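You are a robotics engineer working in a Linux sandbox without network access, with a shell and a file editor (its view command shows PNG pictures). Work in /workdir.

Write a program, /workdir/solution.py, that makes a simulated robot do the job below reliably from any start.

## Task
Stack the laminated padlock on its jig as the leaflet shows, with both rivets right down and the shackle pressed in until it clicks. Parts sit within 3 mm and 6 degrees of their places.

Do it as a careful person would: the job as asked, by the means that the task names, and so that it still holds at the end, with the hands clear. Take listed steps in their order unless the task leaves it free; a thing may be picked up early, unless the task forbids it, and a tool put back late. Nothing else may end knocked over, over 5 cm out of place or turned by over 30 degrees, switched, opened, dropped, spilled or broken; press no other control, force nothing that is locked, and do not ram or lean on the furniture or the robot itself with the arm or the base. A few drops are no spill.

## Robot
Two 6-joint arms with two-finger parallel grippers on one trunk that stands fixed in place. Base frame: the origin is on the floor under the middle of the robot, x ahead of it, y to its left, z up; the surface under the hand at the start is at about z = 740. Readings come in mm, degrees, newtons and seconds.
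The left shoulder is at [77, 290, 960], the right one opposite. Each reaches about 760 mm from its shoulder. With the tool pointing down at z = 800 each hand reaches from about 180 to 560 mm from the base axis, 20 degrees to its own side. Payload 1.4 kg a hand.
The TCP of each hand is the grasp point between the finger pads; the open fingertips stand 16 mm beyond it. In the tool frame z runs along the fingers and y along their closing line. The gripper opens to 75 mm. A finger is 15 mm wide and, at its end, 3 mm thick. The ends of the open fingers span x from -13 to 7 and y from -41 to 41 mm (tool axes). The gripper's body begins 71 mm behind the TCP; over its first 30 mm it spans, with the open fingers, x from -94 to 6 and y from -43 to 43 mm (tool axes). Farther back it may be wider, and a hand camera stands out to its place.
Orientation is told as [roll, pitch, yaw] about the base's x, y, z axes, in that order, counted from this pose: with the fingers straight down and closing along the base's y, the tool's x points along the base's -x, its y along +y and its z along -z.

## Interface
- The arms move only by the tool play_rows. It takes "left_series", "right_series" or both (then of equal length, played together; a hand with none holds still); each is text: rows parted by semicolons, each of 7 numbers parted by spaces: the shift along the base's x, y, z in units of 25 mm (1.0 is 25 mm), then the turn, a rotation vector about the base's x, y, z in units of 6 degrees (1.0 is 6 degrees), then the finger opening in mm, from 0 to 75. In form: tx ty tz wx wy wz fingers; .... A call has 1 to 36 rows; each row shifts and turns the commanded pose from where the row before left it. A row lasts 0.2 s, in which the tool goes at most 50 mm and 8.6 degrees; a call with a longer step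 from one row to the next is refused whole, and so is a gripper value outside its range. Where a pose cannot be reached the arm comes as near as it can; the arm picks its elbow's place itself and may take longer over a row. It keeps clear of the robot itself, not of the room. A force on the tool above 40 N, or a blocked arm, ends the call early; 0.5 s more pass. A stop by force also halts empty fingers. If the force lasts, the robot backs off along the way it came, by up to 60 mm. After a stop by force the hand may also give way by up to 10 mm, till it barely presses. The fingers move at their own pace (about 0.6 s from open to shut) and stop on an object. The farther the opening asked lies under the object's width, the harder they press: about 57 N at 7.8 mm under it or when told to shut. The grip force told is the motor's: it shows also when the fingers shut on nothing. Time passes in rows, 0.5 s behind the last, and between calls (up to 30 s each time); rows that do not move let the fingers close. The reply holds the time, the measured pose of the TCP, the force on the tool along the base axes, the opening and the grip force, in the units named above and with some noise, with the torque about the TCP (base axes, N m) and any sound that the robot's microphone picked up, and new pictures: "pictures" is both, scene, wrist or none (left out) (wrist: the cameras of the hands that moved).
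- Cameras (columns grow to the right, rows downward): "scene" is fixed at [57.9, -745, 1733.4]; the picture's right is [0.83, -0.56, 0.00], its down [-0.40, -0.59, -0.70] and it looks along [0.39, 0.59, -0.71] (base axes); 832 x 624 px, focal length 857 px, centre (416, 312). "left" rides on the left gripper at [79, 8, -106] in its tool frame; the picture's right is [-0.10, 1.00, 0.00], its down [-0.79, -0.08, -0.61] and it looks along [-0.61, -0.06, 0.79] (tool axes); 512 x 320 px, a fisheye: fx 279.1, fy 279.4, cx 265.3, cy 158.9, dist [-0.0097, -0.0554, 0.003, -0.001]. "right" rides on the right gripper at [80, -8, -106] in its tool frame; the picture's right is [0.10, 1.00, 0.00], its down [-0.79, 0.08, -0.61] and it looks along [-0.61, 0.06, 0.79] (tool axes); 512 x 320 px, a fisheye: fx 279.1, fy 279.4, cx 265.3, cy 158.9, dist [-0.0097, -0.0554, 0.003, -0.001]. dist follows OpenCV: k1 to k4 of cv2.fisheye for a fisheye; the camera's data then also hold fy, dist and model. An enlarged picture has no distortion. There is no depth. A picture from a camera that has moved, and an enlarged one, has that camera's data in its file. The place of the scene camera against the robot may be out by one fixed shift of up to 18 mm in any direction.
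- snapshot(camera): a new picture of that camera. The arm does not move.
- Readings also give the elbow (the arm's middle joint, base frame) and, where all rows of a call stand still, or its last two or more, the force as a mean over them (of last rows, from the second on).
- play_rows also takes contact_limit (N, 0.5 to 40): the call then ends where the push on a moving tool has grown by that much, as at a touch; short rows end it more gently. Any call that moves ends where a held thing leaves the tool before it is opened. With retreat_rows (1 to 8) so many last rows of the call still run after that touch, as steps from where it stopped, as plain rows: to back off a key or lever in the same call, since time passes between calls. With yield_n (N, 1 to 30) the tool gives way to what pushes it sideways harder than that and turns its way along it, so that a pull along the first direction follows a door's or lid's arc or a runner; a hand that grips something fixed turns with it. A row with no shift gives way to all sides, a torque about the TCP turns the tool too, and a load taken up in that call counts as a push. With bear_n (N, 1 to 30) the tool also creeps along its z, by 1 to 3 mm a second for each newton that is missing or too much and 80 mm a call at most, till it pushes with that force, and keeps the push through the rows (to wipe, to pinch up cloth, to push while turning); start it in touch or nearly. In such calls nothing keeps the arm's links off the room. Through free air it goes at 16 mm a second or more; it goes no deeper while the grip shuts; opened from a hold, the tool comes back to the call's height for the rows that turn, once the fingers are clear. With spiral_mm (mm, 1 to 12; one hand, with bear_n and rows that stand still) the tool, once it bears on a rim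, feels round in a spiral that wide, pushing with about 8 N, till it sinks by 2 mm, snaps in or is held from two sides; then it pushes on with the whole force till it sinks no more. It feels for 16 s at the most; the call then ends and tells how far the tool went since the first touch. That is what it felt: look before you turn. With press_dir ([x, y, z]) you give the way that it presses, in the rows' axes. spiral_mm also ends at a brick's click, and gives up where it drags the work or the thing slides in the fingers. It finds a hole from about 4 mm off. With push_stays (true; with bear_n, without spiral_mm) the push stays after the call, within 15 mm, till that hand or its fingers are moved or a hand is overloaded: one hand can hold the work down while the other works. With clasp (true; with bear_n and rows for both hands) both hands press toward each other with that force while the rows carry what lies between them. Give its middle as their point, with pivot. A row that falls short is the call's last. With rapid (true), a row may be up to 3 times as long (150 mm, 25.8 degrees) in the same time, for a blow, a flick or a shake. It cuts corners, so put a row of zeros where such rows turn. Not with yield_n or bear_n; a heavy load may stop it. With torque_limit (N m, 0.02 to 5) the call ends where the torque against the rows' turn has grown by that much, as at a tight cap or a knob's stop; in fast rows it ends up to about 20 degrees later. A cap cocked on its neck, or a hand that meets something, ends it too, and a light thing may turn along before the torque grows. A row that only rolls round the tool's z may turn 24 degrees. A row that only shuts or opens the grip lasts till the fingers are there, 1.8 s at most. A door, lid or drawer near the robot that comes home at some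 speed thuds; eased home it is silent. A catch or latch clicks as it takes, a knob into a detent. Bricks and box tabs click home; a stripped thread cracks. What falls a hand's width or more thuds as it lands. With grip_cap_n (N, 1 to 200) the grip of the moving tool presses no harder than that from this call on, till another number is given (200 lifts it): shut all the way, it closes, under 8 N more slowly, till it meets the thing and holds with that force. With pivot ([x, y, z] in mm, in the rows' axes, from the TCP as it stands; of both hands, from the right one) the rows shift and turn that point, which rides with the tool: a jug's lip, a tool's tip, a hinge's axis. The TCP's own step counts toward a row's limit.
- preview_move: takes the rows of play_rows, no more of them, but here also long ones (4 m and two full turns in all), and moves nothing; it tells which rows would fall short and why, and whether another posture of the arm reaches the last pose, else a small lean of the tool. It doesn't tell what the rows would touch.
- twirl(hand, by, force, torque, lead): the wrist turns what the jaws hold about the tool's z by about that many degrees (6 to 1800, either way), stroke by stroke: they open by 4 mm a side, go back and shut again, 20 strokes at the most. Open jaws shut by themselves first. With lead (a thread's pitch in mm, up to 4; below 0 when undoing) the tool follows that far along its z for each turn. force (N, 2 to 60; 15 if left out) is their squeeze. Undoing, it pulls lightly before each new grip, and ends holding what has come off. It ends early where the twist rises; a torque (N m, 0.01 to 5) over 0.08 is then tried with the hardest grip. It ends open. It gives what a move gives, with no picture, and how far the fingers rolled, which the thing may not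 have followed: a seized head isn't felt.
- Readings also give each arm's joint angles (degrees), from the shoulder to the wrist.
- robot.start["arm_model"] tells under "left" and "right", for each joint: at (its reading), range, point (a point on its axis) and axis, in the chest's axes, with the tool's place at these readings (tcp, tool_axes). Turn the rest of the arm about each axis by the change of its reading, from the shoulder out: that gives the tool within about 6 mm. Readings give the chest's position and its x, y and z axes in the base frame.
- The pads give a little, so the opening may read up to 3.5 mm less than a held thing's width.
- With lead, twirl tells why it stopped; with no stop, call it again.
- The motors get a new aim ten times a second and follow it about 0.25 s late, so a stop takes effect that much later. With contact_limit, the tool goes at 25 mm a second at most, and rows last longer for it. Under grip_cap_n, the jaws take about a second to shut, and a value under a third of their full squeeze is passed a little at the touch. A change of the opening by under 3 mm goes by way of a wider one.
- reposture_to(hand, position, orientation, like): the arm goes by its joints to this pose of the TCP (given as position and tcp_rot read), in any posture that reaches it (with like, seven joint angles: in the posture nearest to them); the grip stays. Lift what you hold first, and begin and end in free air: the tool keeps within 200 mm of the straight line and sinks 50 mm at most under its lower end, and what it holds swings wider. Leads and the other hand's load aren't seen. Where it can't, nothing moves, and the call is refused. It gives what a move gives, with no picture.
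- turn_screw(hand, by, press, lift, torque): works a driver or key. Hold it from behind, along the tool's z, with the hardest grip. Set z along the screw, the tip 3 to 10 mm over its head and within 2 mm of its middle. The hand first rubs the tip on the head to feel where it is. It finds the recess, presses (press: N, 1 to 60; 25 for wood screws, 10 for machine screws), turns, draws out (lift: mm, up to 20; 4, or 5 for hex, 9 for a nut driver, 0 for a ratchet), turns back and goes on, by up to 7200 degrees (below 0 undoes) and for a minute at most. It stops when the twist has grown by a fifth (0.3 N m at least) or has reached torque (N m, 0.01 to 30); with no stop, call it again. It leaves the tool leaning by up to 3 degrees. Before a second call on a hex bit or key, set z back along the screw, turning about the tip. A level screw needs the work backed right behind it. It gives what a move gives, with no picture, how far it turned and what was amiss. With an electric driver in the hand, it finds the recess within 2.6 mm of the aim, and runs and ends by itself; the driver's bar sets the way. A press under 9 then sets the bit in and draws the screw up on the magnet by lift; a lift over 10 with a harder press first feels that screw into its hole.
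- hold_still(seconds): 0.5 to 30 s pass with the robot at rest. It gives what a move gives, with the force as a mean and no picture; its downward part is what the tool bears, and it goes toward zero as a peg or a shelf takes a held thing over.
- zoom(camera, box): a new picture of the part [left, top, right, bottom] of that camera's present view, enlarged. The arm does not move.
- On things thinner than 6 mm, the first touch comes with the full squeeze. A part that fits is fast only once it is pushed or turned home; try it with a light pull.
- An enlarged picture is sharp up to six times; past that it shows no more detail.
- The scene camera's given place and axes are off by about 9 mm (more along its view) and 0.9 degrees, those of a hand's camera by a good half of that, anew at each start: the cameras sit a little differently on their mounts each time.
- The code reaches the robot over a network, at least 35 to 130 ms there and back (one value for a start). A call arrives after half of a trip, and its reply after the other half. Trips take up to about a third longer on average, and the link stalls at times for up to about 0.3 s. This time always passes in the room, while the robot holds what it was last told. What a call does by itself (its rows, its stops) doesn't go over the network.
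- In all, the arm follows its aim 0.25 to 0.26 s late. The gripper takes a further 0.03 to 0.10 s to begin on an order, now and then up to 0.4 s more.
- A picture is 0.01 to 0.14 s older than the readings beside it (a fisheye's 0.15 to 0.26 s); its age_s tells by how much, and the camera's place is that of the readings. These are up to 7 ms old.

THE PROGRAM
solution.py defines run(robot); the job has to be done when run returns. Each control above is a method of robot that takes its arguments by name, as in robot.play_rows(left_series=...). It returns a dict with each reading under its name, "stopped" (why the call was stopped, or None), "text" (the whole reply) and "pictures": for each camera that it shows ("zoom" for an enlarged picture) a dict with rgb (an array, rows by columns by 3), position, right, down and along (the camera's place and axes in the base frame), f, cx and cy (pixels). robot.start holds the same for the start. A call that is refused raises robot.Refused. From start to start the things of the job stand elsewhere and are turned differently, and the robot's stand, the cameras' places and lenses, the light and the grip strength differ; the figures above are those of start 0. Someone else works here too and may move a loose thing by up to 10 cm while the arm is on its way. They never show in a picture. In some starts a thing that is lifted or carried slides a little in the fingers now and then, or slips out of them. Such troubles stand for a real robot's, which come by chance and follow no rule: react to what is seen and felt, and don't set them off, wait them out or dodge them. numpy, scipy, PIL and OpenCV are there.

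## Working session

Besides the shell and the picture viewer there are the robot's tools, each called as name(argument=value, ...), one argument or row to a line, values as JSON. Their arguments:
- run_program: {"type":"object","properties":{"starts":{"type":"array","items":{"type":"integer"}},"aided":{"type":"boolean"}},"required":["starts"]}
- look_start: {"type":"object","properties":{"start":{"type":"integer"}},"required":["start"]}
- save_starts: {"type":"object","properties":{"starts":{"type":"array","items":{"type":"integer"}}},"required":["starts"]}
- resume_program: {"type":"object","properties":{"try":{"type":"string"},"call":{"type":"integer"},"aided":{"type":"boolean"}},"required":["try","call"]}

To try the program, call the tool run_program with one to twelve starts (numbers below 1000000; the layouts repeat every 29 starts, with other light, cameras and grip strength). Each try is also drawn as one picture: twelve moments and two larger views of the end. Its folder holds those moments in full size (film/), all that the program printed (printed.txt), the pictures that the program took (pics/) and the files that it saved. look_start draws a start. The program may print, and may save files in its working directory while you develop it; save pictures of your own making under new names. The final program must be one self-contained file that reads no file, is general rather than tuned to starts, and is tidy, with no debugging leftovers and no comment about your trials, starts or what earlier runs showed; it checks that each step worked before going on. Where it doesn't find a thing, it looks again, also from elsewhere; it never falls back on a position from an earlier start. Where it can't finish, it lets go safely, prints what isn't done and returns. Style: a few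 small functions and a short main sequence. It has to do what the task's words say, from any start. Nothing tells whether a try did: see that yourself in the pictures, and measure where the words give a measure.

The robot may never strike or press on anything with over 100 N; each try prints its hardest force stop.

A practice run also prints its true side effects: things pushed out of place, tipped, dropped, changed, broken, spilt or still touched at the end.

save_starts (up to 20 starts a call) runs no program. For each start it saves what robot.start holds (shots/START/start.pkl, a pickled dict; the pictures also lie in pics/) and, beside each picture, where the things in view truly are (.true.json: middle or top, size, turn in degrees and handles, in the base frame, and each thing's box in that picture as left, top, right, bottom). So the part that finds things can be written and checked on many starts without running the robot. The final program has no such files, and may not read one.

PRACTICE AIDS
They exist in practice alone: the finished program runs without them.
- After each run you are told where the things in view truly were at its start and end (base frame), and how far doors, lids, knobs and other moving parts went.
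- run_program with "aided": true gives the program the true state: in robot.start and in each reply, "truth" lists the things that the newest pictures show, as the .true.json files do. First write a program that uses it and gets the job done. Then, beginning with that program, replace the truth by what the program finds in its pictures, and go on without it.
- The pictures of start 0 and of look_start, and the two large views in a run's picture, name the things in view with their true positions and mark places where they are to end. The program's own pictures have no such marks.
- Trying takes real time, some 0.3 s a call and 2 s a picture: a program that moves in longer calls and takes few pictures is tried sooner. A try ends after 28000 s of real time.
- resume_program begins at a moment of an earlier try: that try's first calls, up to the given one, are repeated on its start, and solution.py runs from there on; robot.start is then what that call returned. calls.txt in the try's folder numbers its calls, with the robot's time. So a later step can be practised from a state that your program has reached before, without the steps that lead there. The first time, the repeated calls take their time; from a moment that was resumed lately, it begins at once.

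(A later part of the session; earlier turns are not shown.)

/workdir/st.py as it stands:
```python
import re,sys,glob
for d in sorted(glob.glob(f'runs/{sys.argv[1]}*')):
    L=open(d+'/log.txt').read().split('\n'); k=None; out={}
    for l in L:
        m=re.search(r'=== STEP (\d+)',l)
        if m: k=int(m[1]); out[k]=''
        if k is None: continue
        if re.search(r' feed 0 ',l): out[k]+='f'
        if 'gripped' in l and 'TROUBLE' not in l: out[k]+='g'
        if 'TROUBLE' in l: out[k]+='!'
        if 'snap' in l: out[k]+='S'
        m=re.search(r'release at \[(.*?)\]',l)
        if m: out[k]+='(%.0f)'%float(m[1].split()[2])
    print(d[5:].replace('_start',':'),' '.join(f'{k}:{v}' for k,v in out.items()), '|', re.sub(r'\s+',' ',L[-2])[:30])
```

run_program(
  starts=[3,6,8,9,10,11,12,13],
  aided=true,
)

```text
start 3: the program ran to its end; ended at 406 s after 384 calls; force stops 0; side effects: none; picture: runs/019_start3/film.png
truly, at the start (base frame, mm): keyhole plate middle [462.0, 70.0, 760.0], turned -90.0 degrees; core plate middle [462.0, 166.0, 760.0], turned -90.0 degrees; core plate middle [590.0, 70.0, 760.0], turned -90.0 degrees; core plate middle [523.0, 172.0, 760.0], turned -91.0 degrees; latch plate middle [590.0, 172.0, 760.0], turned -89.0 degrees; shackle plate middle [526.0, 70.0, 760.0], turned -90.0 degrees; lock cylinder middle [495.0, -168.0, 758.0], turned -80.0 degrees; locking bar middle [497.0, -213.0, 750.0], turned -100.0 degrees; rivet middle [476.0, -255.0, 765.0], turned -90.0 degrees; rivet middle [524.0, -255.0, 765.0], turned -90.0 degrees; shackle middle [562.0, -184.0, 780.0], turned -90.0 degrees; lock case middle [458.0, -384.0, 761.0], turned -86.0 degrees; dead bolt middle [536.0, -374.0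, 757.0], turned -90.0 degrees; bolt keep middle [536.0, -458.0, 758.0], turned -90.0 degrees; cover plate middle [608.0, -384.0, 759.0], turned -90.0 degrees
truly, at the end (base frame, mm): keyhole plate middle [505.0, -47.0, 758.0], turned -90.0 degrees; core plate middle [505.0, -47.0, 773.0], turned -90.0 degrees; core plate middle [505.0, -47.0, 763.0], turned -90.0 degrees; core plate middle [505.0, -47.0, 768.0], turned -90.0 degrees; latch plate middle [505.0, -47.0, 778.0], turned -90.0 degrees; shackle plate middle [506.0, -47.0, 784.0], turned -90.0 degrees; lock cylinder middle [505.0, -47.0, 771.0], turned -79.0 degrees; locking bar middle [505.0, -47.0, 778.0], turned -90.0 degrees; rivet middle [496.0, -22.0, 773.0], turned -88.0 degrees; rivet middle [514.0, -72.0, 773.0], turned -87.0 degrees; shackle middle [506.0, -47.0, 793.0], turned -90.0 degrees; lock case middle [458.0, -384.0, 761.0], turned -86.0 degrees; dead bolt middle [536.0, -374.0, 757.0], turned -90.0 degrees; cover plate middle [608.0, -384.0, 759.0], turned -90.0 degrees; bolt keep middle [536.0, -458.0, 758.0], turned -90.0 degrees; padlock leaflet middle [767.0, 25.0, 873.0], turned -85.0 degrees

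start 6: the program ran to its end; ended at 485 s after 435 calls; force stops 0; side effects: none; picture: runs/019_start6/film.png
truly, at the start (base frame, mm): keyhole plate middle [464.0, 85.0, 760.0], turned -94.0 degrees; core plate middle [462.0, 166.0, 760.0], turned -90.0 degrees; core plate middle [590.0, 70.0, 760.0], turned -90.0 degrees; core plate middle [526.0, 166.0, 760.0], turned -90.0 degrees; latch plate middle [590.0, 166.0, 760.0], turned -90.0 degrees; shackle plate middle [525.0, 86.0, 760.0], turned -92.0 degrees; lock cylinder middle [531.0, -191.0, 758.0], turned -119.0 degrees; locking bar middle [574.0, -247.0, 750.0], turned -95.0 degrees; rivet middle [524.0, -255.0, 765.0], turned -90.0 degrees; shackle middle [562.0, -184.0, 780.0], turned -90.0 degrees; lock case middle [458.0, -384.0, 761.0], turned -86.0 degrees; dead bolt middle [536.0, -374.0, 757.0], turned -90.0 degrees; cover plate middle [608.0, -384.0, 759.0], turned -90.0 degrees; bolt keep middle [536.0, -458.0, 758.0], turned -90.0 degrees
truly, at the end (base frame, mm): keyhole plate middle [506.0, -47.0, 758.0], turned -90.0 degrees; core plate middle [505.0, -47.0, 773.0], turned -90.0 degrees; core plate middle [506.0, -47.0, 763.0], turned -90.0 degrees; core plate middle [505.0, -47.0, 768.0], turned -90.0 degrees; latch plate middle [506.0, -47.0, 778.0], turned -90.0 degrees; shackle plate middle [506.0, -47.0, 784.0], turned -90.0 degrees; rivet middle [496.0, -22.0, 773.0], turned -83.0 degrees; rivet middle [516.0, -72.0, 773.0], turned -84.0 degrees; shackle middle [506.0, -47.0, 793.0], turned -90.0 degrees; lock case middle [458.0, -384.0, 761.0], turned -86.0 degrees; dead bolt middle [536.0, -374.0, 757.0], turned -90.0 degrees; cover plate middle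 [608.0, -384.0, 759.0], turned -90.0 degrees; bolt keep middle [536.0, -458.0, 758.0], turned -90.0 degrees

start 8: the program ran to its end; ended at 432 s after 401 calls; force stops 0; side effects: none; picture: runs/019_start8/film.png
truly, at the start (base frame, mm): keyhole plate middle [462.0, 70.0, 760.0], turned -90.0 degrees; core plate middle [462.0, 166.0, 760.0], turned -90.0 degrees; core plate middle [590.0, 70.0, 760.0], turned -90.0 degrees; core plate middle [526.0, 166.0, 760.0], turned -90.0 degrees; latch plate middle [590.0, 166.0, 760.0], turned -90.0 degrees; shackle plate middle [526.0, 70.0, 760.0], turned -90.0 degrees; lock cylinder middle [516.0, -198.0, 758.0], turned -110.0 degrees; locking bar middle [473.0, -164.0, 750.0], turned -83.0 degrees; rivet middle [476.0, -255.0, 765.0], turned -90.0 degrees; rivet middle [524.0, -255.0, 765.0], turned -90.0 degrees; shackle middle [562.0, -184.0, 780.0], turned -90.0 degrees; lock case middle [458.0, -384.0, 761.0], turned -86.0 degrees; dead bolt middle [536.0, -374.0, 757.0], turned -90.0 degrees
truly, at the end (base frame, mm): keyhole plate middle [506.0, -47.0, 758.0], turned -90.0 degrees; core plate middle [506.0, -47.0, 773.0], turned -90.0 degrees; core plate middle [506.0, -47.0, 763.0], turned -90.0 degrees; core plate middle [506.0, -47.0, 768.0], turned -90.0 degrees; latch plate middle [506.0, -47.0, 778.0], turned -90.0 degrees; shackle plate middle [506.0, -48.0, 784.0], turned -90.0 degrees; lock cylinder middle [506.0, -47.0, 771.0], turned -110.0 degrees; locking bar middle [506.0, -47.0, 778.0], turned -90.0 degrees; rivet middle [497.0, -22.0, 773.0], turned -90.0 degrees; rivet middle [515.0, -72.0, 773.0], turned -91.0 degrees; shackle middle [506.0, -48.0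, 793.0], turned -90.0 degrees; lock case middle [458.0, -384.0, 761.0], turned -86.0 degrees; dead bolt middle [536.0, -374.0, 757.0], turned -90.0 degrees; cover plate middle [608.0, -384.0, 759.0], turned -90.0 degrees; bolt keep middle [536.0, -458.0, 758.0], turned -90.0 degrees

start 9: the program ran to its end; ended at 384 s after 356 calls; force stops 0; side effects: none; picture: runs/019_start9/film.png
truly, at the start (base frame, mm): keyhole plate middle [463.0, 64.0, 760.0], turned -87.0 degrees; core plate middle [462.0, 166.0, 760.0], turned -90.0 degrees; core plate middle [589.0, 65.0, 760.0], turned -84.0 degrees; core plate middle [526.0, 166.0, 760.0], turned -90.0 degrees; latch plate middle [589.0, 149.0, 760.0], turned -89.0 degrees; shackle plate middle [526.0, 70.0, 760.0], turned -90.0 degrees; lock cylinder middle [520.0, -188.0, 758.0], turned -98.0 degrees; locking bar middle [481.0, -188.0, 755.0], turned -88.0 degrees; rivet middle [476.0, -255.0, 765.0], turned -90.0 degrees; rivet middle [524.0, -255.0, 765.0], turned -90.0 degrees; shackle middle [562.0, -184.0, 780.0], turned -90.0 degrees; lock case middle [458.0, -384.0, 761.0], turned -86.0 degrees; dead bolt middle [536.0, -374.0, 757.0], turned -90.0 degrees
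truly, at the end (base frame, mm): keyhole plate middle [505.0, -47.0, 758.0], turned -90.0 degrees; core plate middle [506.0, -47.0, 773.0], turned -90.0 degrees; core plate middle [505.0, -47.0, 763.0], turned -90.0 degrees; core plate middle [505.0, -47.0, 768.0], turned -90.0 degrees; latch plate middle [506.0, -47.0, 778.0], turned -90.0 degrees; shackle plate middle [526.0, 70.0, 760.0], turned -90.0 degrees; lock cylinder middle [506.0, -47.0, 771.0], turned -92.0 degrees; locking bar middle [481.0, -188.0, 755.0], turned -88.0 degrees; rivet middle [476.0, -255.0, 765.0], turned -90.0 degrees; rivet middle [524.0, -255.0, 765.0], turned -90.0 degrees; shackle middle [562.0, -184.0, 780.0], turned -90.0 degrees; lock case middle [458.0, -384.0, 761.0], turned -86.0 degrees; dead bolt middle [536.0, -374.0, 757.0], turned -90.0 degrees; cover plate middle [608.0, -384.0, 759.0], turned -90.0 degrees; bolt keep middle [536.0, -458.0, 758.0], turned -90.0 degrees; padlock leaflet middle [777.0, -20.0, 873.0], turned -102.0 degrees
Trouble('the locking bar is not seen where it should be')

start 10: the program ran to its end; ended at 528 s after 514 calls; force stops 0; side effects: none; picture: runs/019_start10/film.png
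truly, at the start (base frame, mm): keyhole plate middle [462.0, 70.0, 760.0], turned -90.0 degrees; core plate middle [462.0, 166.0, 760.0], turned -90.0 degrees; core plate middle [590.0, 70.0, 760.0], turned -90.0 degrees; core plate middle [523.0, 164.0, 760.0], turned -84.0 degrees; latch plate middle [590.0, 166.0, 760.0], turned -90.0 degrees; shackle plate middle [526.0, 70.0, 760.0], turned -90.0 degrees; lock cylinder middle [516.0, -168.0, 758.0], turned -61.0 degrees; locking bar middle [476.0, -207.0, 760.0], turned -90.0 degrees; rivet middle [476.0, -255.0, 765.0], turned -90.0 degrees; rivet middle [524.0, -255.0, 765.0], turned -90.0 degrees; shackle middle [562.0, -184.0, 780.0], turned -90.0 degrees; lock case middle [458.0, -384.0, 761.0], turned -86.0 degrees; dead bolt middle [536.0, -374.0, 757.0], turned -90.0 degrees; cover plate middle [608.0, -384.0, 759.0], turned -90.0 degrees; bolt keep middle [536.0, -458.0, 758.0], turned -90.0 degrees
truly, at the end (base frame, mm): keyhole plate middle [506.0, -47.0, 758.0], turned -90.0 degrees; core plate middle [506.0, -47.0, 773.0], turned -90.0 degrees; core plate middle [506.0, -47.0, 763.0], turned -90.0 degrees; core plate middle [506.0, -47.0, 768.0], turned -90.0 degrees; latch plate middle [505.0, -47.0, 778.0], turned -90.0 degrees; shackle plate middle [506.0, -48.0, 784.0], turned -90.0 degrees; locking bar middle [506.0, -47.0, 778.0], turned -90.0 degrees; rivet middle [496.0, -22.0, 773.0], turned -88.0 degrees; rivet middle [515.0, -72.0, 773.0], turned -89.0 degrees; shackle middle [506.0, -48.0, 793.0], turned -90.0 degrees; lock case middle [458.0, -384.0, 761.0], turned -86.0 degrees; dead bolt middle [536.0, -374.0, 757.0], turned -90.0 degrees; bolt keep middle [536.0, -458.0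, 758.0], turned -90.0 degrees; cover plate middle [608.0, -384.0, 759.0], turned -90.0 degrees; padlock leaflet middle [780.0, 43.0, 873.0], turned -85.0 degrees

start 11: the program ran to its end; ended at 491 s after 476 calls; force stops 0; side effects: none; picture: runs/019_start11/film.png
truly, at the start (base frame, mm): keyhole plate middle [461.0, 61.0, 760.0], turned -93.0 degrees; core plate middle [464.0, 153.0, 760.0], turned -86.0 degrees; core plate middle [590.0, 70.0, 760.0], turned -90.0 degrees; core plate middle [525.0, 162.0, 760.0], turned -87.0 degrees; latch plate middle [587.0, 155.0, 760.0], turned -90.0 degrees; shackle plate middle [526.0, 70.0, 760.0], turned -90.0 degrees; lock cylinder middle [514.0, -159.0, 758.0], turned -91.0 degrees; locking bar middle [521.0, -207.0, 750.0], turned -84.0 degrees; rivet middle [476.0, -255.0, 765.0], turned -90.0 degrees; rivet middle [524.0, -255.0, 765.0], turned -90.0 degrees; shackle middle [562.0, -184.0, 780.0], turned -90.0 degrees; lock case middle [458.0, -384.0, 761.0], turned -86.0 degrees; dead bolt middle [536.0, -374.0, 757.0], turned -90.0 degrees; bolt keep middle [536.0, -458.0, 758.0], turned -90.0 degrees; cover plate middle [608.0, -384.0, 759.0], turned -90.0 degrees
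truly, at the end (base frame, mm): keyhole plate middle [506.0, -47.0, 758.0], turned -90.0 degrees; core plate middle [506.0, -47.0, 768.0], turned -90.0 degrees; core plate middle [506.0, -47.0, 763.0], turned -90.0 degrees; core plate middle [506.0, -47.0, 773.0], turned -90.0 degrees; latch plate middle [506.0, -47.0, 778.0], turned -90.0 degrees; shackle plate middle [506.0, -48.0, 784.0], turned -90.0 degrees; locking bar middle [505.0, -47.0, 778.0], turned -90.0 degrees; rivet middle [496.0, -22.0, 773.0], turned -91.0 degrees; rivet middle [515.0, -72.0, 773.0], turned -91.0 degrees; shackle middle [506.0, -48.0, 793.0], turned -90.0 degrees; lock case middle [458.0, -384.0, 761.0], turned -86.0 degrees; dead bolt middle [536.0, -374.0, 757.0], turned -90.0 degrees; cover plate middle [608.0, -384.0, 759.0], turned -90.0 degrees; bolt keep middle [536.0, -458.0, 758.0], turned -90.0 degrees; padlock leaflet middle [803.0, -89.0, 873.0], turned -85.0 degrees

start 12: the program ran to its end; ended at 591 s after 556 calls; force stops 0; side effects: none; picture: runs/019_start12/film.png
truly, at the start (base frame, mm): keyhole plate middle [462.0, 70.0, 760.0], turned -90.0 degrees; core plate middle [462.0, 166.0, 760.0], turned -90.0 degrees; core plate middle [590.0, 75.0, 760.0], turned -86.0 degrees; core plate middle [526.0, 166.0, 760.0], turned -90.0 degrees; latch plate middle [590.0, 166.0, 760.0], turned -90.0 degrees; shackle plate middle [526.0, 80.0, 760.0], turned -88.0 degrees; lock cylinder middle [490.0, -169.0, 758.0], turned -72.0 degrees; locking bar middle [490.0, -207.0, 750.0], turned -90.0 degrees; rivet middle [476.0, -255.0, 765.0], turned -90.0 degrees; rivet middle [524.0, -255.0, 765.0], turned -90.0 degrees; shackle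 middle [562.0, -184.0, 780.0], turned -90.0 degrees; lock case middle [458.0, -384.0, 761.0], turned -86.0 degrees; dead bolt middle [536.0, -374.0, 757.0], turned -90.0 degrees
truly, at the end (base frame, mm): keyhole plate middle [506.0, -47.0, 758.0], turned -90.0 degrees; core plate middle [506.0, -47.0, 768.0], turned -90.0 degrees; core plate middle [506.0, -47.0, 763.0], turned -90.0 degrees; core plate middle [506.0, -47.0, 773.0], turned -90.0 degrees; latch plate middle [506.0, -47.0, 778.0], turned -90.0 degrees; shackle plate middle [506.0, -48.0, 784.0], turned -90.0 degrees; lock cylinder middle [506.0, -47.0, 771.0], turned -78.0 degrees; locking bar middle [506.0, -47.0, 778.0], turned -90.0 degrees; rivet middle [497.0, -22.0, 773.0], turned -91.0 degrees; rivet middle [515.0, -73.0, 773.0], turned -90.0 degrees; shackle middle [506.0, -48.0, 793.0], turned -90.0 degrees; lock case middle [458.0, -384.0, 761.0], turned -86.0 degrees; dead bolt middle [536.0, -374.0, 757.0], turned -90.0 degrees; cover plate middle [608.0, -384.0, 759.0], turned -90.0 degrees; bolt keep middle [536.0, -458.0, 758.0], turned -90.0 degrees; padlock leaflet middle [744.0, -72.0, 873.0], turned -95.0 degrees

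start 13: the program ran to its end; ended at 155 s after 146 calls; force stops 0; side effects: none; picture: runs/019_start13/film.png
truly, at the start (base frame, mm): keyhole plate middle [465.0, 83.0, 760.0], turned -91.0 degrees; core plate middle [462.0, 166.0, 760.0], turned -90.0 degrees; core plate middle [587.0, 72.0, 760.0], turned -89.0 degrees; core plate middle [525.0, 160.0, 760.0], turned -93.0 degrees; latch plate middle [590.0, 166.0, 760.0], turned -90.0 degrees; shackle plate middle [526.0, 70.0, 760.0], turned -90.0 degrees; lock cylinder middle [491.0, -164.0, 758.0], turned -68.0 degrees; locking bar middle [514.0, -217.0, 750.0], turned -93.0 degrees; rivet middle [476.0, -255.0, 765.0], turned -90.0 degrees; rivet middle [524.0, -255.0, 765.0], turned -90.0 degrees; shackle middle [562.0, -184.0, 780.0], turned -90.0 degrees; lock case middle [458.0, -384.0, 761.0], turned -86.0 degrees; dead bolt middle [536.0, -374.0, 757.0], turned -90.0 degrees; cover plate middle [608.0, -384.0, 759.0], turned -90.0 degrees; bolt keep middle [536.0, -458.0, 758.0], turned -90.0 degrees
truly, at the end (base frame, mm): keyhole plate middle [506.0, -48.0, 758.0], turned -90.0 degrees; core plate middle [462.0, 166.0, 760.0], turned -90.0 degrees; core plate middle [506.0, -47.0, 763.0], turned -89.0 degrees; core plate middle [525.0, 160.0, 760.0], turned -93.0 degrees; latch plate middle [590.0, 166.0, 760.0], turned -90.0 degrees; shackle plate middle [526.0, 70.0, 760.0], turned -90.0 degrees; lock cylinder middle [418.0, -101.0, 748.0], turned 161.0 degrees; locking bar middle [514.0, -217.0, 750.0], turned -93.0 degrees; rivet middle [476.0, -255.0, 765.0], turned -90.0 degrees; rivet middle [524.0, -255.0, 765.0], turned -90.0 degrees; shackle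 middle [562.0, -184.0, 780.0], turned -90.0 degrees; padlock leaflet middle [757.0, -81.0, 873.0], turned -97.0 degrees; lock case middle [458.0, -384.0, 761.0], turned -86.0 degrees; dead bolt middle [536.0, -374.0, 757.0], turned -90.0 degrees; cover plate middle [608.0, -384.0, 759.0], turned -90.0 degrees
Trouble('the lock cylinder is not found')
```

```bash
cd /workdir && ls && ls runs | tail -20 && wc -l dev/*.py && python st.py 019 | head -c 6000
```

```text
__pycache__
build.sh
calib.py
dev
fs.py
gp.py
jd.py
jd2.py
kin.py
lg.sh
lib.py
old
pics
plot.py
rec.py
replay.py
runs
shots
show.py
solution.py
st.py
start0
t1.py
t2.py
t3.py
t4.py
t5.py
t6.py
t7.py
t8.py
t9.py
v.py
015_start1
015_start2
016_start1
017_start1
018_start0
018_start1
018_start2
018_start3
018_start4
018_start5
018_start6
018_start7
019_start10
019_start11
019_start12
019_start13
019_start3
019_start6
019_start8
019_start9
   45 dev/base0.py
   65 dev/dbg.py
   11 dev/draw.py
   22 dev/e1.py
   20 dev/e2.py
   14 dev/e3.py
   30 dev/e4.py
   13 dev/e5.py
   27 dev/e6.py
   45 dev/e7.py
   17 dev/e8.py
   30 dev/jbase.py
   31 dev/p0_head.py
  136 dev/p1_geom.py
  153 dev/p2_fit.py
  185 dev/p3_shapes.py
  162 dev/p4_hand.py
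   42 dev/p5_spot.py
  137 dev/p6_bench.py
  215 dev/p7_work.py
 1400 total
019:10 0:gf(3) 1:gf(2) 2:gf(0) 3:gf(2) 4:gf(1) 5:gf(2) 6:gffff(1) 7:gf(3) 8:gf(2) 9:gf(2) 10:gfS(1) | [514] END cpu 63
019:11 0:gf(1) 1:gf(1) 2:gff(-1) 3:gf(0) 4:gf(-0) 5:gf(-1) 6:gf(2) 7:gf(1) 8:gff(2) 9:gf(2) 10:gf(1)S | [476] END cpu 60
019:12 0:gff(3) 1:gf(3) 2:gf(1) 3:gf(3) 4:gf(2) 5:gf(3) 6:gff!ffff(1) 7:gf(1) 8:gf(1) 9:gf(3) 10:gf(1)S | [556] END cpu 69
019:13 0:gf(2) 1:gff(3) 2:g! | [146] END cpu 22
019:3 0:gf(0) 1:gf(1) 2:gf(1) 3:gfff(1) 4:gf(0) 5:gf(-1) 6:gf(0) 7:gf(0) 8:gf(2) 9:gf(2) 10:gf(-0)S | [384] END cpu 49
019:6 0:gf(-2) 1:gf(1) 2:gf(-0) 3:gf(2) 4:gf(0) 5:gf(2) 6:gff(1) 7:gf(1) 8:gf(3) 9:gf(3) 10:gf(2)S | [435] END cpu 48
019:8 0:gf(1) 1:gf(2) 2:gf(-1) 3:gf(2) 4:gf(1) 5:gf(2) 6:gf(1) 7:gf(1) 8:gf(2) 9:gf(2) 10:gfff(1)S | [401] END cpu 54
019:9 0:gff(2) 1:gf(-0) 2:gff(1) 3:gff(1) 4:gfff(1) 5:gf(-5) 6:!!!!! | [356] END cpu 48
```

```bash
cd /workdir && cat dev/p0_head.py dev/p1_geom.py dev/p2_fit.py
```

```text
import copy
import itertools

import cv2
import numpy as np
from numpy.linalg import inv, norm
from scipy.spatial import ConvexHull
from scipy.spatial.transform import Rotation as Rot


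DOWN = np.diag([-1., 1, -1])
JOINTS = [0, 1, 3, 4, 5, 6]
ROW_UNITS = np.array([25., 25, 25, 6, 6, 6])

TABLE = 741.5
PEDESTAL, PIN_TIPS, RISER = 6.2, 41.2, 10.
RIVET_STANDS, SHACKLE_STAND = [(-50, -48), (-2, -48)], (36.4, 24.2)
WOOD, STEEL = (150, 112, 76), (170, 172, 178)


SURE, FAIR = .55, .42
FRICTION = np.array([.1, .85, .45, .4, .3, .2])
STICKY = np.array([1, 6, 3, .3, .2, .03])
WEIGHTS = np.array([1, 1, .4, .4, .3, .5])
SLACK = np.array([.1, .15, .25, .25, .2, .1])


class Trouble(Exception):
    """Something that keeps a step from going on."""


# ---------------------------------------------------------------- geometry

def pose(p=(0, 0, 0), R=None):
    T = np.eye(4)
    T[:3, 3] = p
    if R is not None:
        T[:3, :3] = R
    return T


def turn(axis, degrees):
    return Rot.from_euler(axis, degrees, degrees=True).as_matrix()


def apply(T, P):
    return np.asarray(P, float) @ T[:3, :3].T + T[:3, 3]


def unit(v):
    return v / (np.linalg.norm(v, axis=-1, keepdims=True) + 1e-12)


def nudge(T, step):
    """T shifted (mm) and turned (degrees) about its own axes."""
    return T @ pose(step[:3], Rot.from_rotvec(step[3:], degrees=True).as_matrix())


def between(A, B):
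    """The step that nudges A onto B."""
    D = inv(A) @ B
    return np.r_[D[:3, 3], Rot.from_matrix(D[:3, :3]).as_rotvec(degrees=True)]


def moved(T, step):
    """T shifted (mm) and turned (degrees) about the room's axes, through its own origin."""
    return pose(T[:3, 3] + step[:3], Rot.from_rotvec(step[3:], degrees=True).as_matrix() @ T[:3, :3])


def offset(A, B):
    """The step that moves A onto B."""
    return np.r_[B[:3, 3] - A[:3, 3], Rot.from_matrix(B[:3, :3] @ A[:3, :3].T).as_rotvec(degrees=True)]


def tool_at(p, yaw=0., lean=0., roll=0.):
    """The tool at p, turned by yaw, its fingers leaning forward and sideways from straight down."""
    return pose(p, turn('z', yaw) @ turn('x', roll) @ turn('y', -lean) @ DOWN)


def yaw_of(T):
    return np.degrees(np.arctan2(-T[0, 1], T[1, 1]))


def tilt_of(T):
    return np.degrees(np.arccos(min(1, abs(T[2, 2]))))


def rectangle(hx, hy, corner=0., at=(0, 0)):
    """Outline of a rectangle, anticlockwise, with rounded corners."""
    arc = np.radians([0, 30, 60, 90] if corner else [0])
    return np.vstack([np.c_[sx * (hx - corner) + corner * np.cos(arc + k * np.pi / 2),
                            sy * (hy - corner) + corner * np.sin(arc + k * np.pi / 2)]
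                      for k, (sx, sy) in enumerate([(1, 1), (-1, 1), (-1, -1), (1, -1)])]) + at


def disc(r, at=(0, 0), n=12):
    a = np.arange(n) * 2 * np.pi / n
    return r * np.c_[np.cos(a), np.sin(a)] + at


def lifted(outline, z):
    return np.c_[outline, np.full(len(outline), float(z))]


class Solid:
    """A convex body, kept as its corners and its bounding planes."""

    def __init__(self, corners, planes=None):
        self.corners = np.asarray(corners, float)
        self.planes = np.unique(ConvexHull(corners).equations.round(6), axis=0) if planes is None else planes

    def at(self, T):
        return Solid(apply(T, self.corners), self.planes @ inv(T))

    def gap(self, P):
        return (P @ self.planes[:, :3].T + self.planes[:, 3]).max(1)

    def hides(self, eye, P, margin):
        """Which points lie behind the body, grown by margin, as seen from eye."""
        a = self.planes[:, :3] @ eye + self.planes[:, 3] - margin
        b = (P - eye) @ self.planes[:, :3].T
        t = -a / np.where(np.abs(b) < 1e-9, 1e-9, b)
        enter, leave = np.where(b < 0, t, 0).max(1), np.where(b < 0, np.inf, t).min(1)
        clear = 1 - (2 * max(margin, 0) + 1) / np.linalg.norm(P - eye, axis=1)
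        return (enter < leave) & (enter < clear)


def prism(outline, z0, z1):
    return Solid(np.vstack([lifted(outline, z0), lifted(outline, z1)]))


# Edge samples are rows of: point (3), direction (3), weight.

def lines(A, B, step=2., weight=1.):
    rows = [np.zeros((0, 7))]
    for a, b in zip(np.atleast_2d(A), np.atleast_2d(B)):
        n = int(np.linalg.norm(b - a) / step + .93) or 1
        P = a + (np.arange(n)[:, None] + .5) / n * (b - a)
        rows.append(np.c_[P, np.tile(unit(b - a), (n, 1)), np.full(n, weight)])
    return np.vstack(rows)


def loop(outline, z, step=2., weight=1.):
    P = lifted(outline, z)
    return lines(P, np.roll(P, -1, 0), step, weight)


def ring(r, at, z, n=16, weight=1.):
    u = disc(1, n=n)
    return np.c_[lifted(r * u + at, z), -u[:, 1], u[:, 0], np.zeros(n), np.full(n, weight)]


def facing(edges, eye):
    """Which samples of an anticlockwise level loop have their outer side toward eye."""
    sight = eye - edges[:, :3]
    return edges[:, 4] * sight[:, 0] - edges[:, 3] * sight[:, 1] > 0


def rod(axis, r, eye, weight=1.):
    """Both contours of a round bar along a row of points."""
    along = unit(np.gradient(axis, axis=0))
    side = unit(np.cross(along, axis - eye)) * r
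    return np.vstack([np.c_[axis + s * side, along, np.full(len(axis), weight)] for s in (1, -1)])


def upright(at, z0, z1, n):
    return np.linspace([*at, z0], [*at, z1], n)
# ---------------------------------------------------------------- fitting shapes to pictures

def camera_of(picture):
    axes = np.c_[picture['right'], picture['down'], picture['along']]
    return pose(picture['position'], Rot.from_matrix(axes).as_matrix())


def vivid(change):
    """A change of colour, with its hue weighted over its brightness."""
    return 2.65 * change - 1.65 * change.mean(-1, keepdims=True)


def peaks(response, count):
    """Flat indices of the highest local maxima of a map."""
    tops = np.flatnonzero(response == cv2.dilate(response, np.ones((5, 5))))
    return tops[np.argsort(-response.flat[tops])[:count]]


class View:
    """An undistorted picture. T is the camera's pose; blockers are the solids in its way, in its own axes."""

    def __init__(self, picture):
        self.T = camera_of(picture)
        self.f, self.centre = picture['f'], np.array([picture['cx'], picture['cy']]) - .5
        self.rgb = np.asarray(picture['rgb'])[..., :3]
        self.size = np.array(self.rgb.shape[1::-1])
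        self.image = cv2.GaussianBlur(np.log(self.rgb.astype(np.float32) + 25), (0, 0), .7)
        dx, dy = [vivid(2 * change) for change in np.gradient(self.image, axis=(1, 0))]
        xx, yy, xy = (dx * dx).mean(2), (dy * dy).mean(2), (dx * dy).mean(2)
        self.grain = np.dstack([xx - yy, 2 * xy]) / (xx + yy + .1 ** 2)[..., None]
        self.blockers = []

    def past(self, solids, margin):
        """The same view with more solids in its way."""
        view = copy.copy(self)
        view.blockers = self.blockers + [(solid.at(inv(self.T)), margin) for solid in solids]
        return view

    def pixels(self, P):
        C = apply(inv(self.T), P)
        return C[..., :2] / np.maximum(C[..., 2:], 1) * self.f + self.centre

    def sees(self, P):
        uv, C = self.pixels(P), apply(inv(self.T), P)
        ok = ((uv > 3) & (uv < self.size - 4)).all(1)
        for solid, margin in self.blockers:
            ok[ok] = ~solid.hides(np.zeros(3), C[ok], margin)
        return ok

    def sample(self, uv, image=None):
        uv = uv.astype(np.float32)
        return cv2.remap(self.image if image is None else image, uv[..., 0], uv[..., 1],
                         cv2.INTER_LINEAR, borderMode=cv2.BORDER_REPLICATE)

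    def edges_of(self, shape, T):
        """The samples of a shape that this view can see."""
        edges = shape(apply(inv(T), self.T[:3, 3]))
        return edges[self.sees(apply(T, edges[:, :3]))]

    def project(self, edges, T):
        uv = self.pixels(apply(T, edges[:, :3]))
        along = unit(self.pixels(apply(T, edges[:, :3] + .1 * edges[:, 3:6])) - uv)
        return uv, along[:, ::-1] * [1, -1]

    def match(self, uv, normal, spread):
        """For each sample, the offset along its normal to the likeliest edge, and that edge's strength."""
        offsets = np.arange(-int(2.5 * spread) - 3, int(2.5 * spread) + 4.)
        grid = uv[:, None] + offsets[:, None] * normal[:, None]
        side = normal[:, None, ::-1] * [1.3, -1.3]
        colour = (self.sample(grid - side) + self.sample(grid) + self.sample(grid + side)) / 3
        g = np.sqrt((vivid(colour[:, 2:] - colour[:, :-2]) ** 2).mean(2))
        before, here, after = g[:, :-2], g[:, 1:-1], g[:, 2:]
        offsets = offsets[2:-2] + (after - before) / (2 * np.maximum(2 * here - before - after, 1e-6))
        strength = here ** 2 / (here ** 2 + .07 ** 2) * ((here >= before) & (here > after))
        best = (strength * here ** .3 * np.exp(-.5 * np.clip(offsets / spread, -9, 9) ** 2)).argmax(1)
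        rows = np.arange(len(uv))
        return np.clip(offsets[rows, best], -99, 99), strength[rows, best]


def guesses(view, shape, T, give, count):
    """Poses about T at which the shape's edges run along the grain of the picture."""
    edges = view.edges_of(shape, T)
    if len(edges) < 10:
        return []
    edges = edges[::len(edges) // 250 + 1]
    uv, normal = view.project(edges, T)
    grain = np.c_[normal[:, 0] ** 2 - normal[:, 1] ** 2, 2 * normal.prod(1)] * edges[:, 6:]
    flow = np.array([100 * (view.pixels(apply(nudge(T, step / 100), edges[:, :3])) - uv).ravel() for step in np.diag(give)])
    modes, sizes, _ = np.linalg.svd(flow, full_matrices=False)
    sizes = sizes / len(uv) ** .5
    found = [(0, k * modes[:, 2]) for k in np.linspace(-2.4, 2.4, 7)]
    for k, n, span, blur, keep in ((0, 41, 2.6, max(sizes * [.065, 0, .3, .6, 0, 0]), 2), (2, 11, .65, sizes[4] / 2, 1)):
        grid = np.stack(np.meshgrid(np.linspace(-span, span, n), np.linspace(-2.6, 2.6, n)), -1).reshape(-1, 2) @ modes[:, k:k + 2].T
        fine, coarse = [cv2.GaussianBlur(view.grain, (0, 0), np.clip(blur, 1.5, 7) * width) for width in (1, 3)]
        starts, found, bands = found, [], fine - .6 * coarse
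        for steps in (start + grid for _, start in starts):
            response = (view.sample(uv + (steps @ flow).reshape(len(steps), -1, 2), bands) * grain).sum((1, 2))
            response *= np.exp(-.02 * (steps ** 2).sum(1))
            found += [(response[i], steps[i]) for i in peaks(response.reshape(n, n), keep)]
    distinct = []
    for _, step in sorted(found, key=lambda guess: -guess[0]):
        if all(norm((step - other) @ modes * sizes) > 3 for other in distinct):
            distinct.append(step)
    return [nudge(T, step * give) for step in distinct[:count]]


def fit(views, shape, T, give, spreads=(4, 3, 2, 1.5, 1, 1), anchor=None):
    """Moves T till the shape's edges lie on edges of the pictures; gives the pose and a score of 0 to 1.

    give is how far each of its shifts (mm) and turns (degrees) may be from the anchor pose."""
    anchor = T if anchor is None else anchor
    stiff = 1 / np.maximum(np.asarray(give, float), 1e-3) ** 2
    for spread in spreads:
        J, d, w = [], [], []
        for view in views:
            edges = view.edges_of(shape, T)
            if len(edges) < 4:
                continue
            uv, normal = view.project(edges, T)
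            offset, strength = view.match(uv, normal, spread)
            M = inv(view.T) @ T
            C = apply(M, edges[:, :3])
            push = np.c_[normal, -(normal * C[:, :2]).sum(1) / C[:, 2]] * view.f / C[:, 2:] @ M[:3, :3]
            J.append(np.c_[push, np.radians(np.cross(edges[:, :3], push))])
            d.append(offset)
            w.append(strength * edges[:, 6])
        if not J:
            return T, 0.
        J, d, w = np.vstack(J), np.concatenate(d), np.concatenate(w)
        step, away = np.zeros(6), between(anchor, T)
        for scale in np.array([1.5, 1, .7, .5, .5]) * spread:
            trust = w / (1 + ((d - J @ step) / scale) ** 2) ** 2 / (1 + .5 * spread ** 2)
            step = np.linalg.solve(J.T * trust @ J + np.diag(stiff), J.T @ (trust * d) - stiff * away)
        T = nudge(T, step)
    return T, score(views, shape, T)


def score(views, shape, T):
    """The share of the shape's visible edges that lie on edges of the pictures."""
    found, total = 0, 8
    for view in views:
        edges = view.edges_of(shape, T)
        if len(edges):
            offset, strength = view.match(*view.project(edges, T), 1.)
            found += edges[:, 6] @ (strength * np.exp(-.5 * (offset / .9) ** 2))
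            total += edges[:, 6].sum()
    return found / total


def seek(views, shape, T, give, count=4):
    """Like fit, for a shape that may lie farther from T than its edges lie from other edges."""
    starts = [T] + guesses(views[0], shape, T, np.asarray(give, float), count)
    return max((fit(views, shape, start, give, (6, 4, 3, 2, 1.5, 1, 1), T) for start in starts), key=lambda found: found[1])
```

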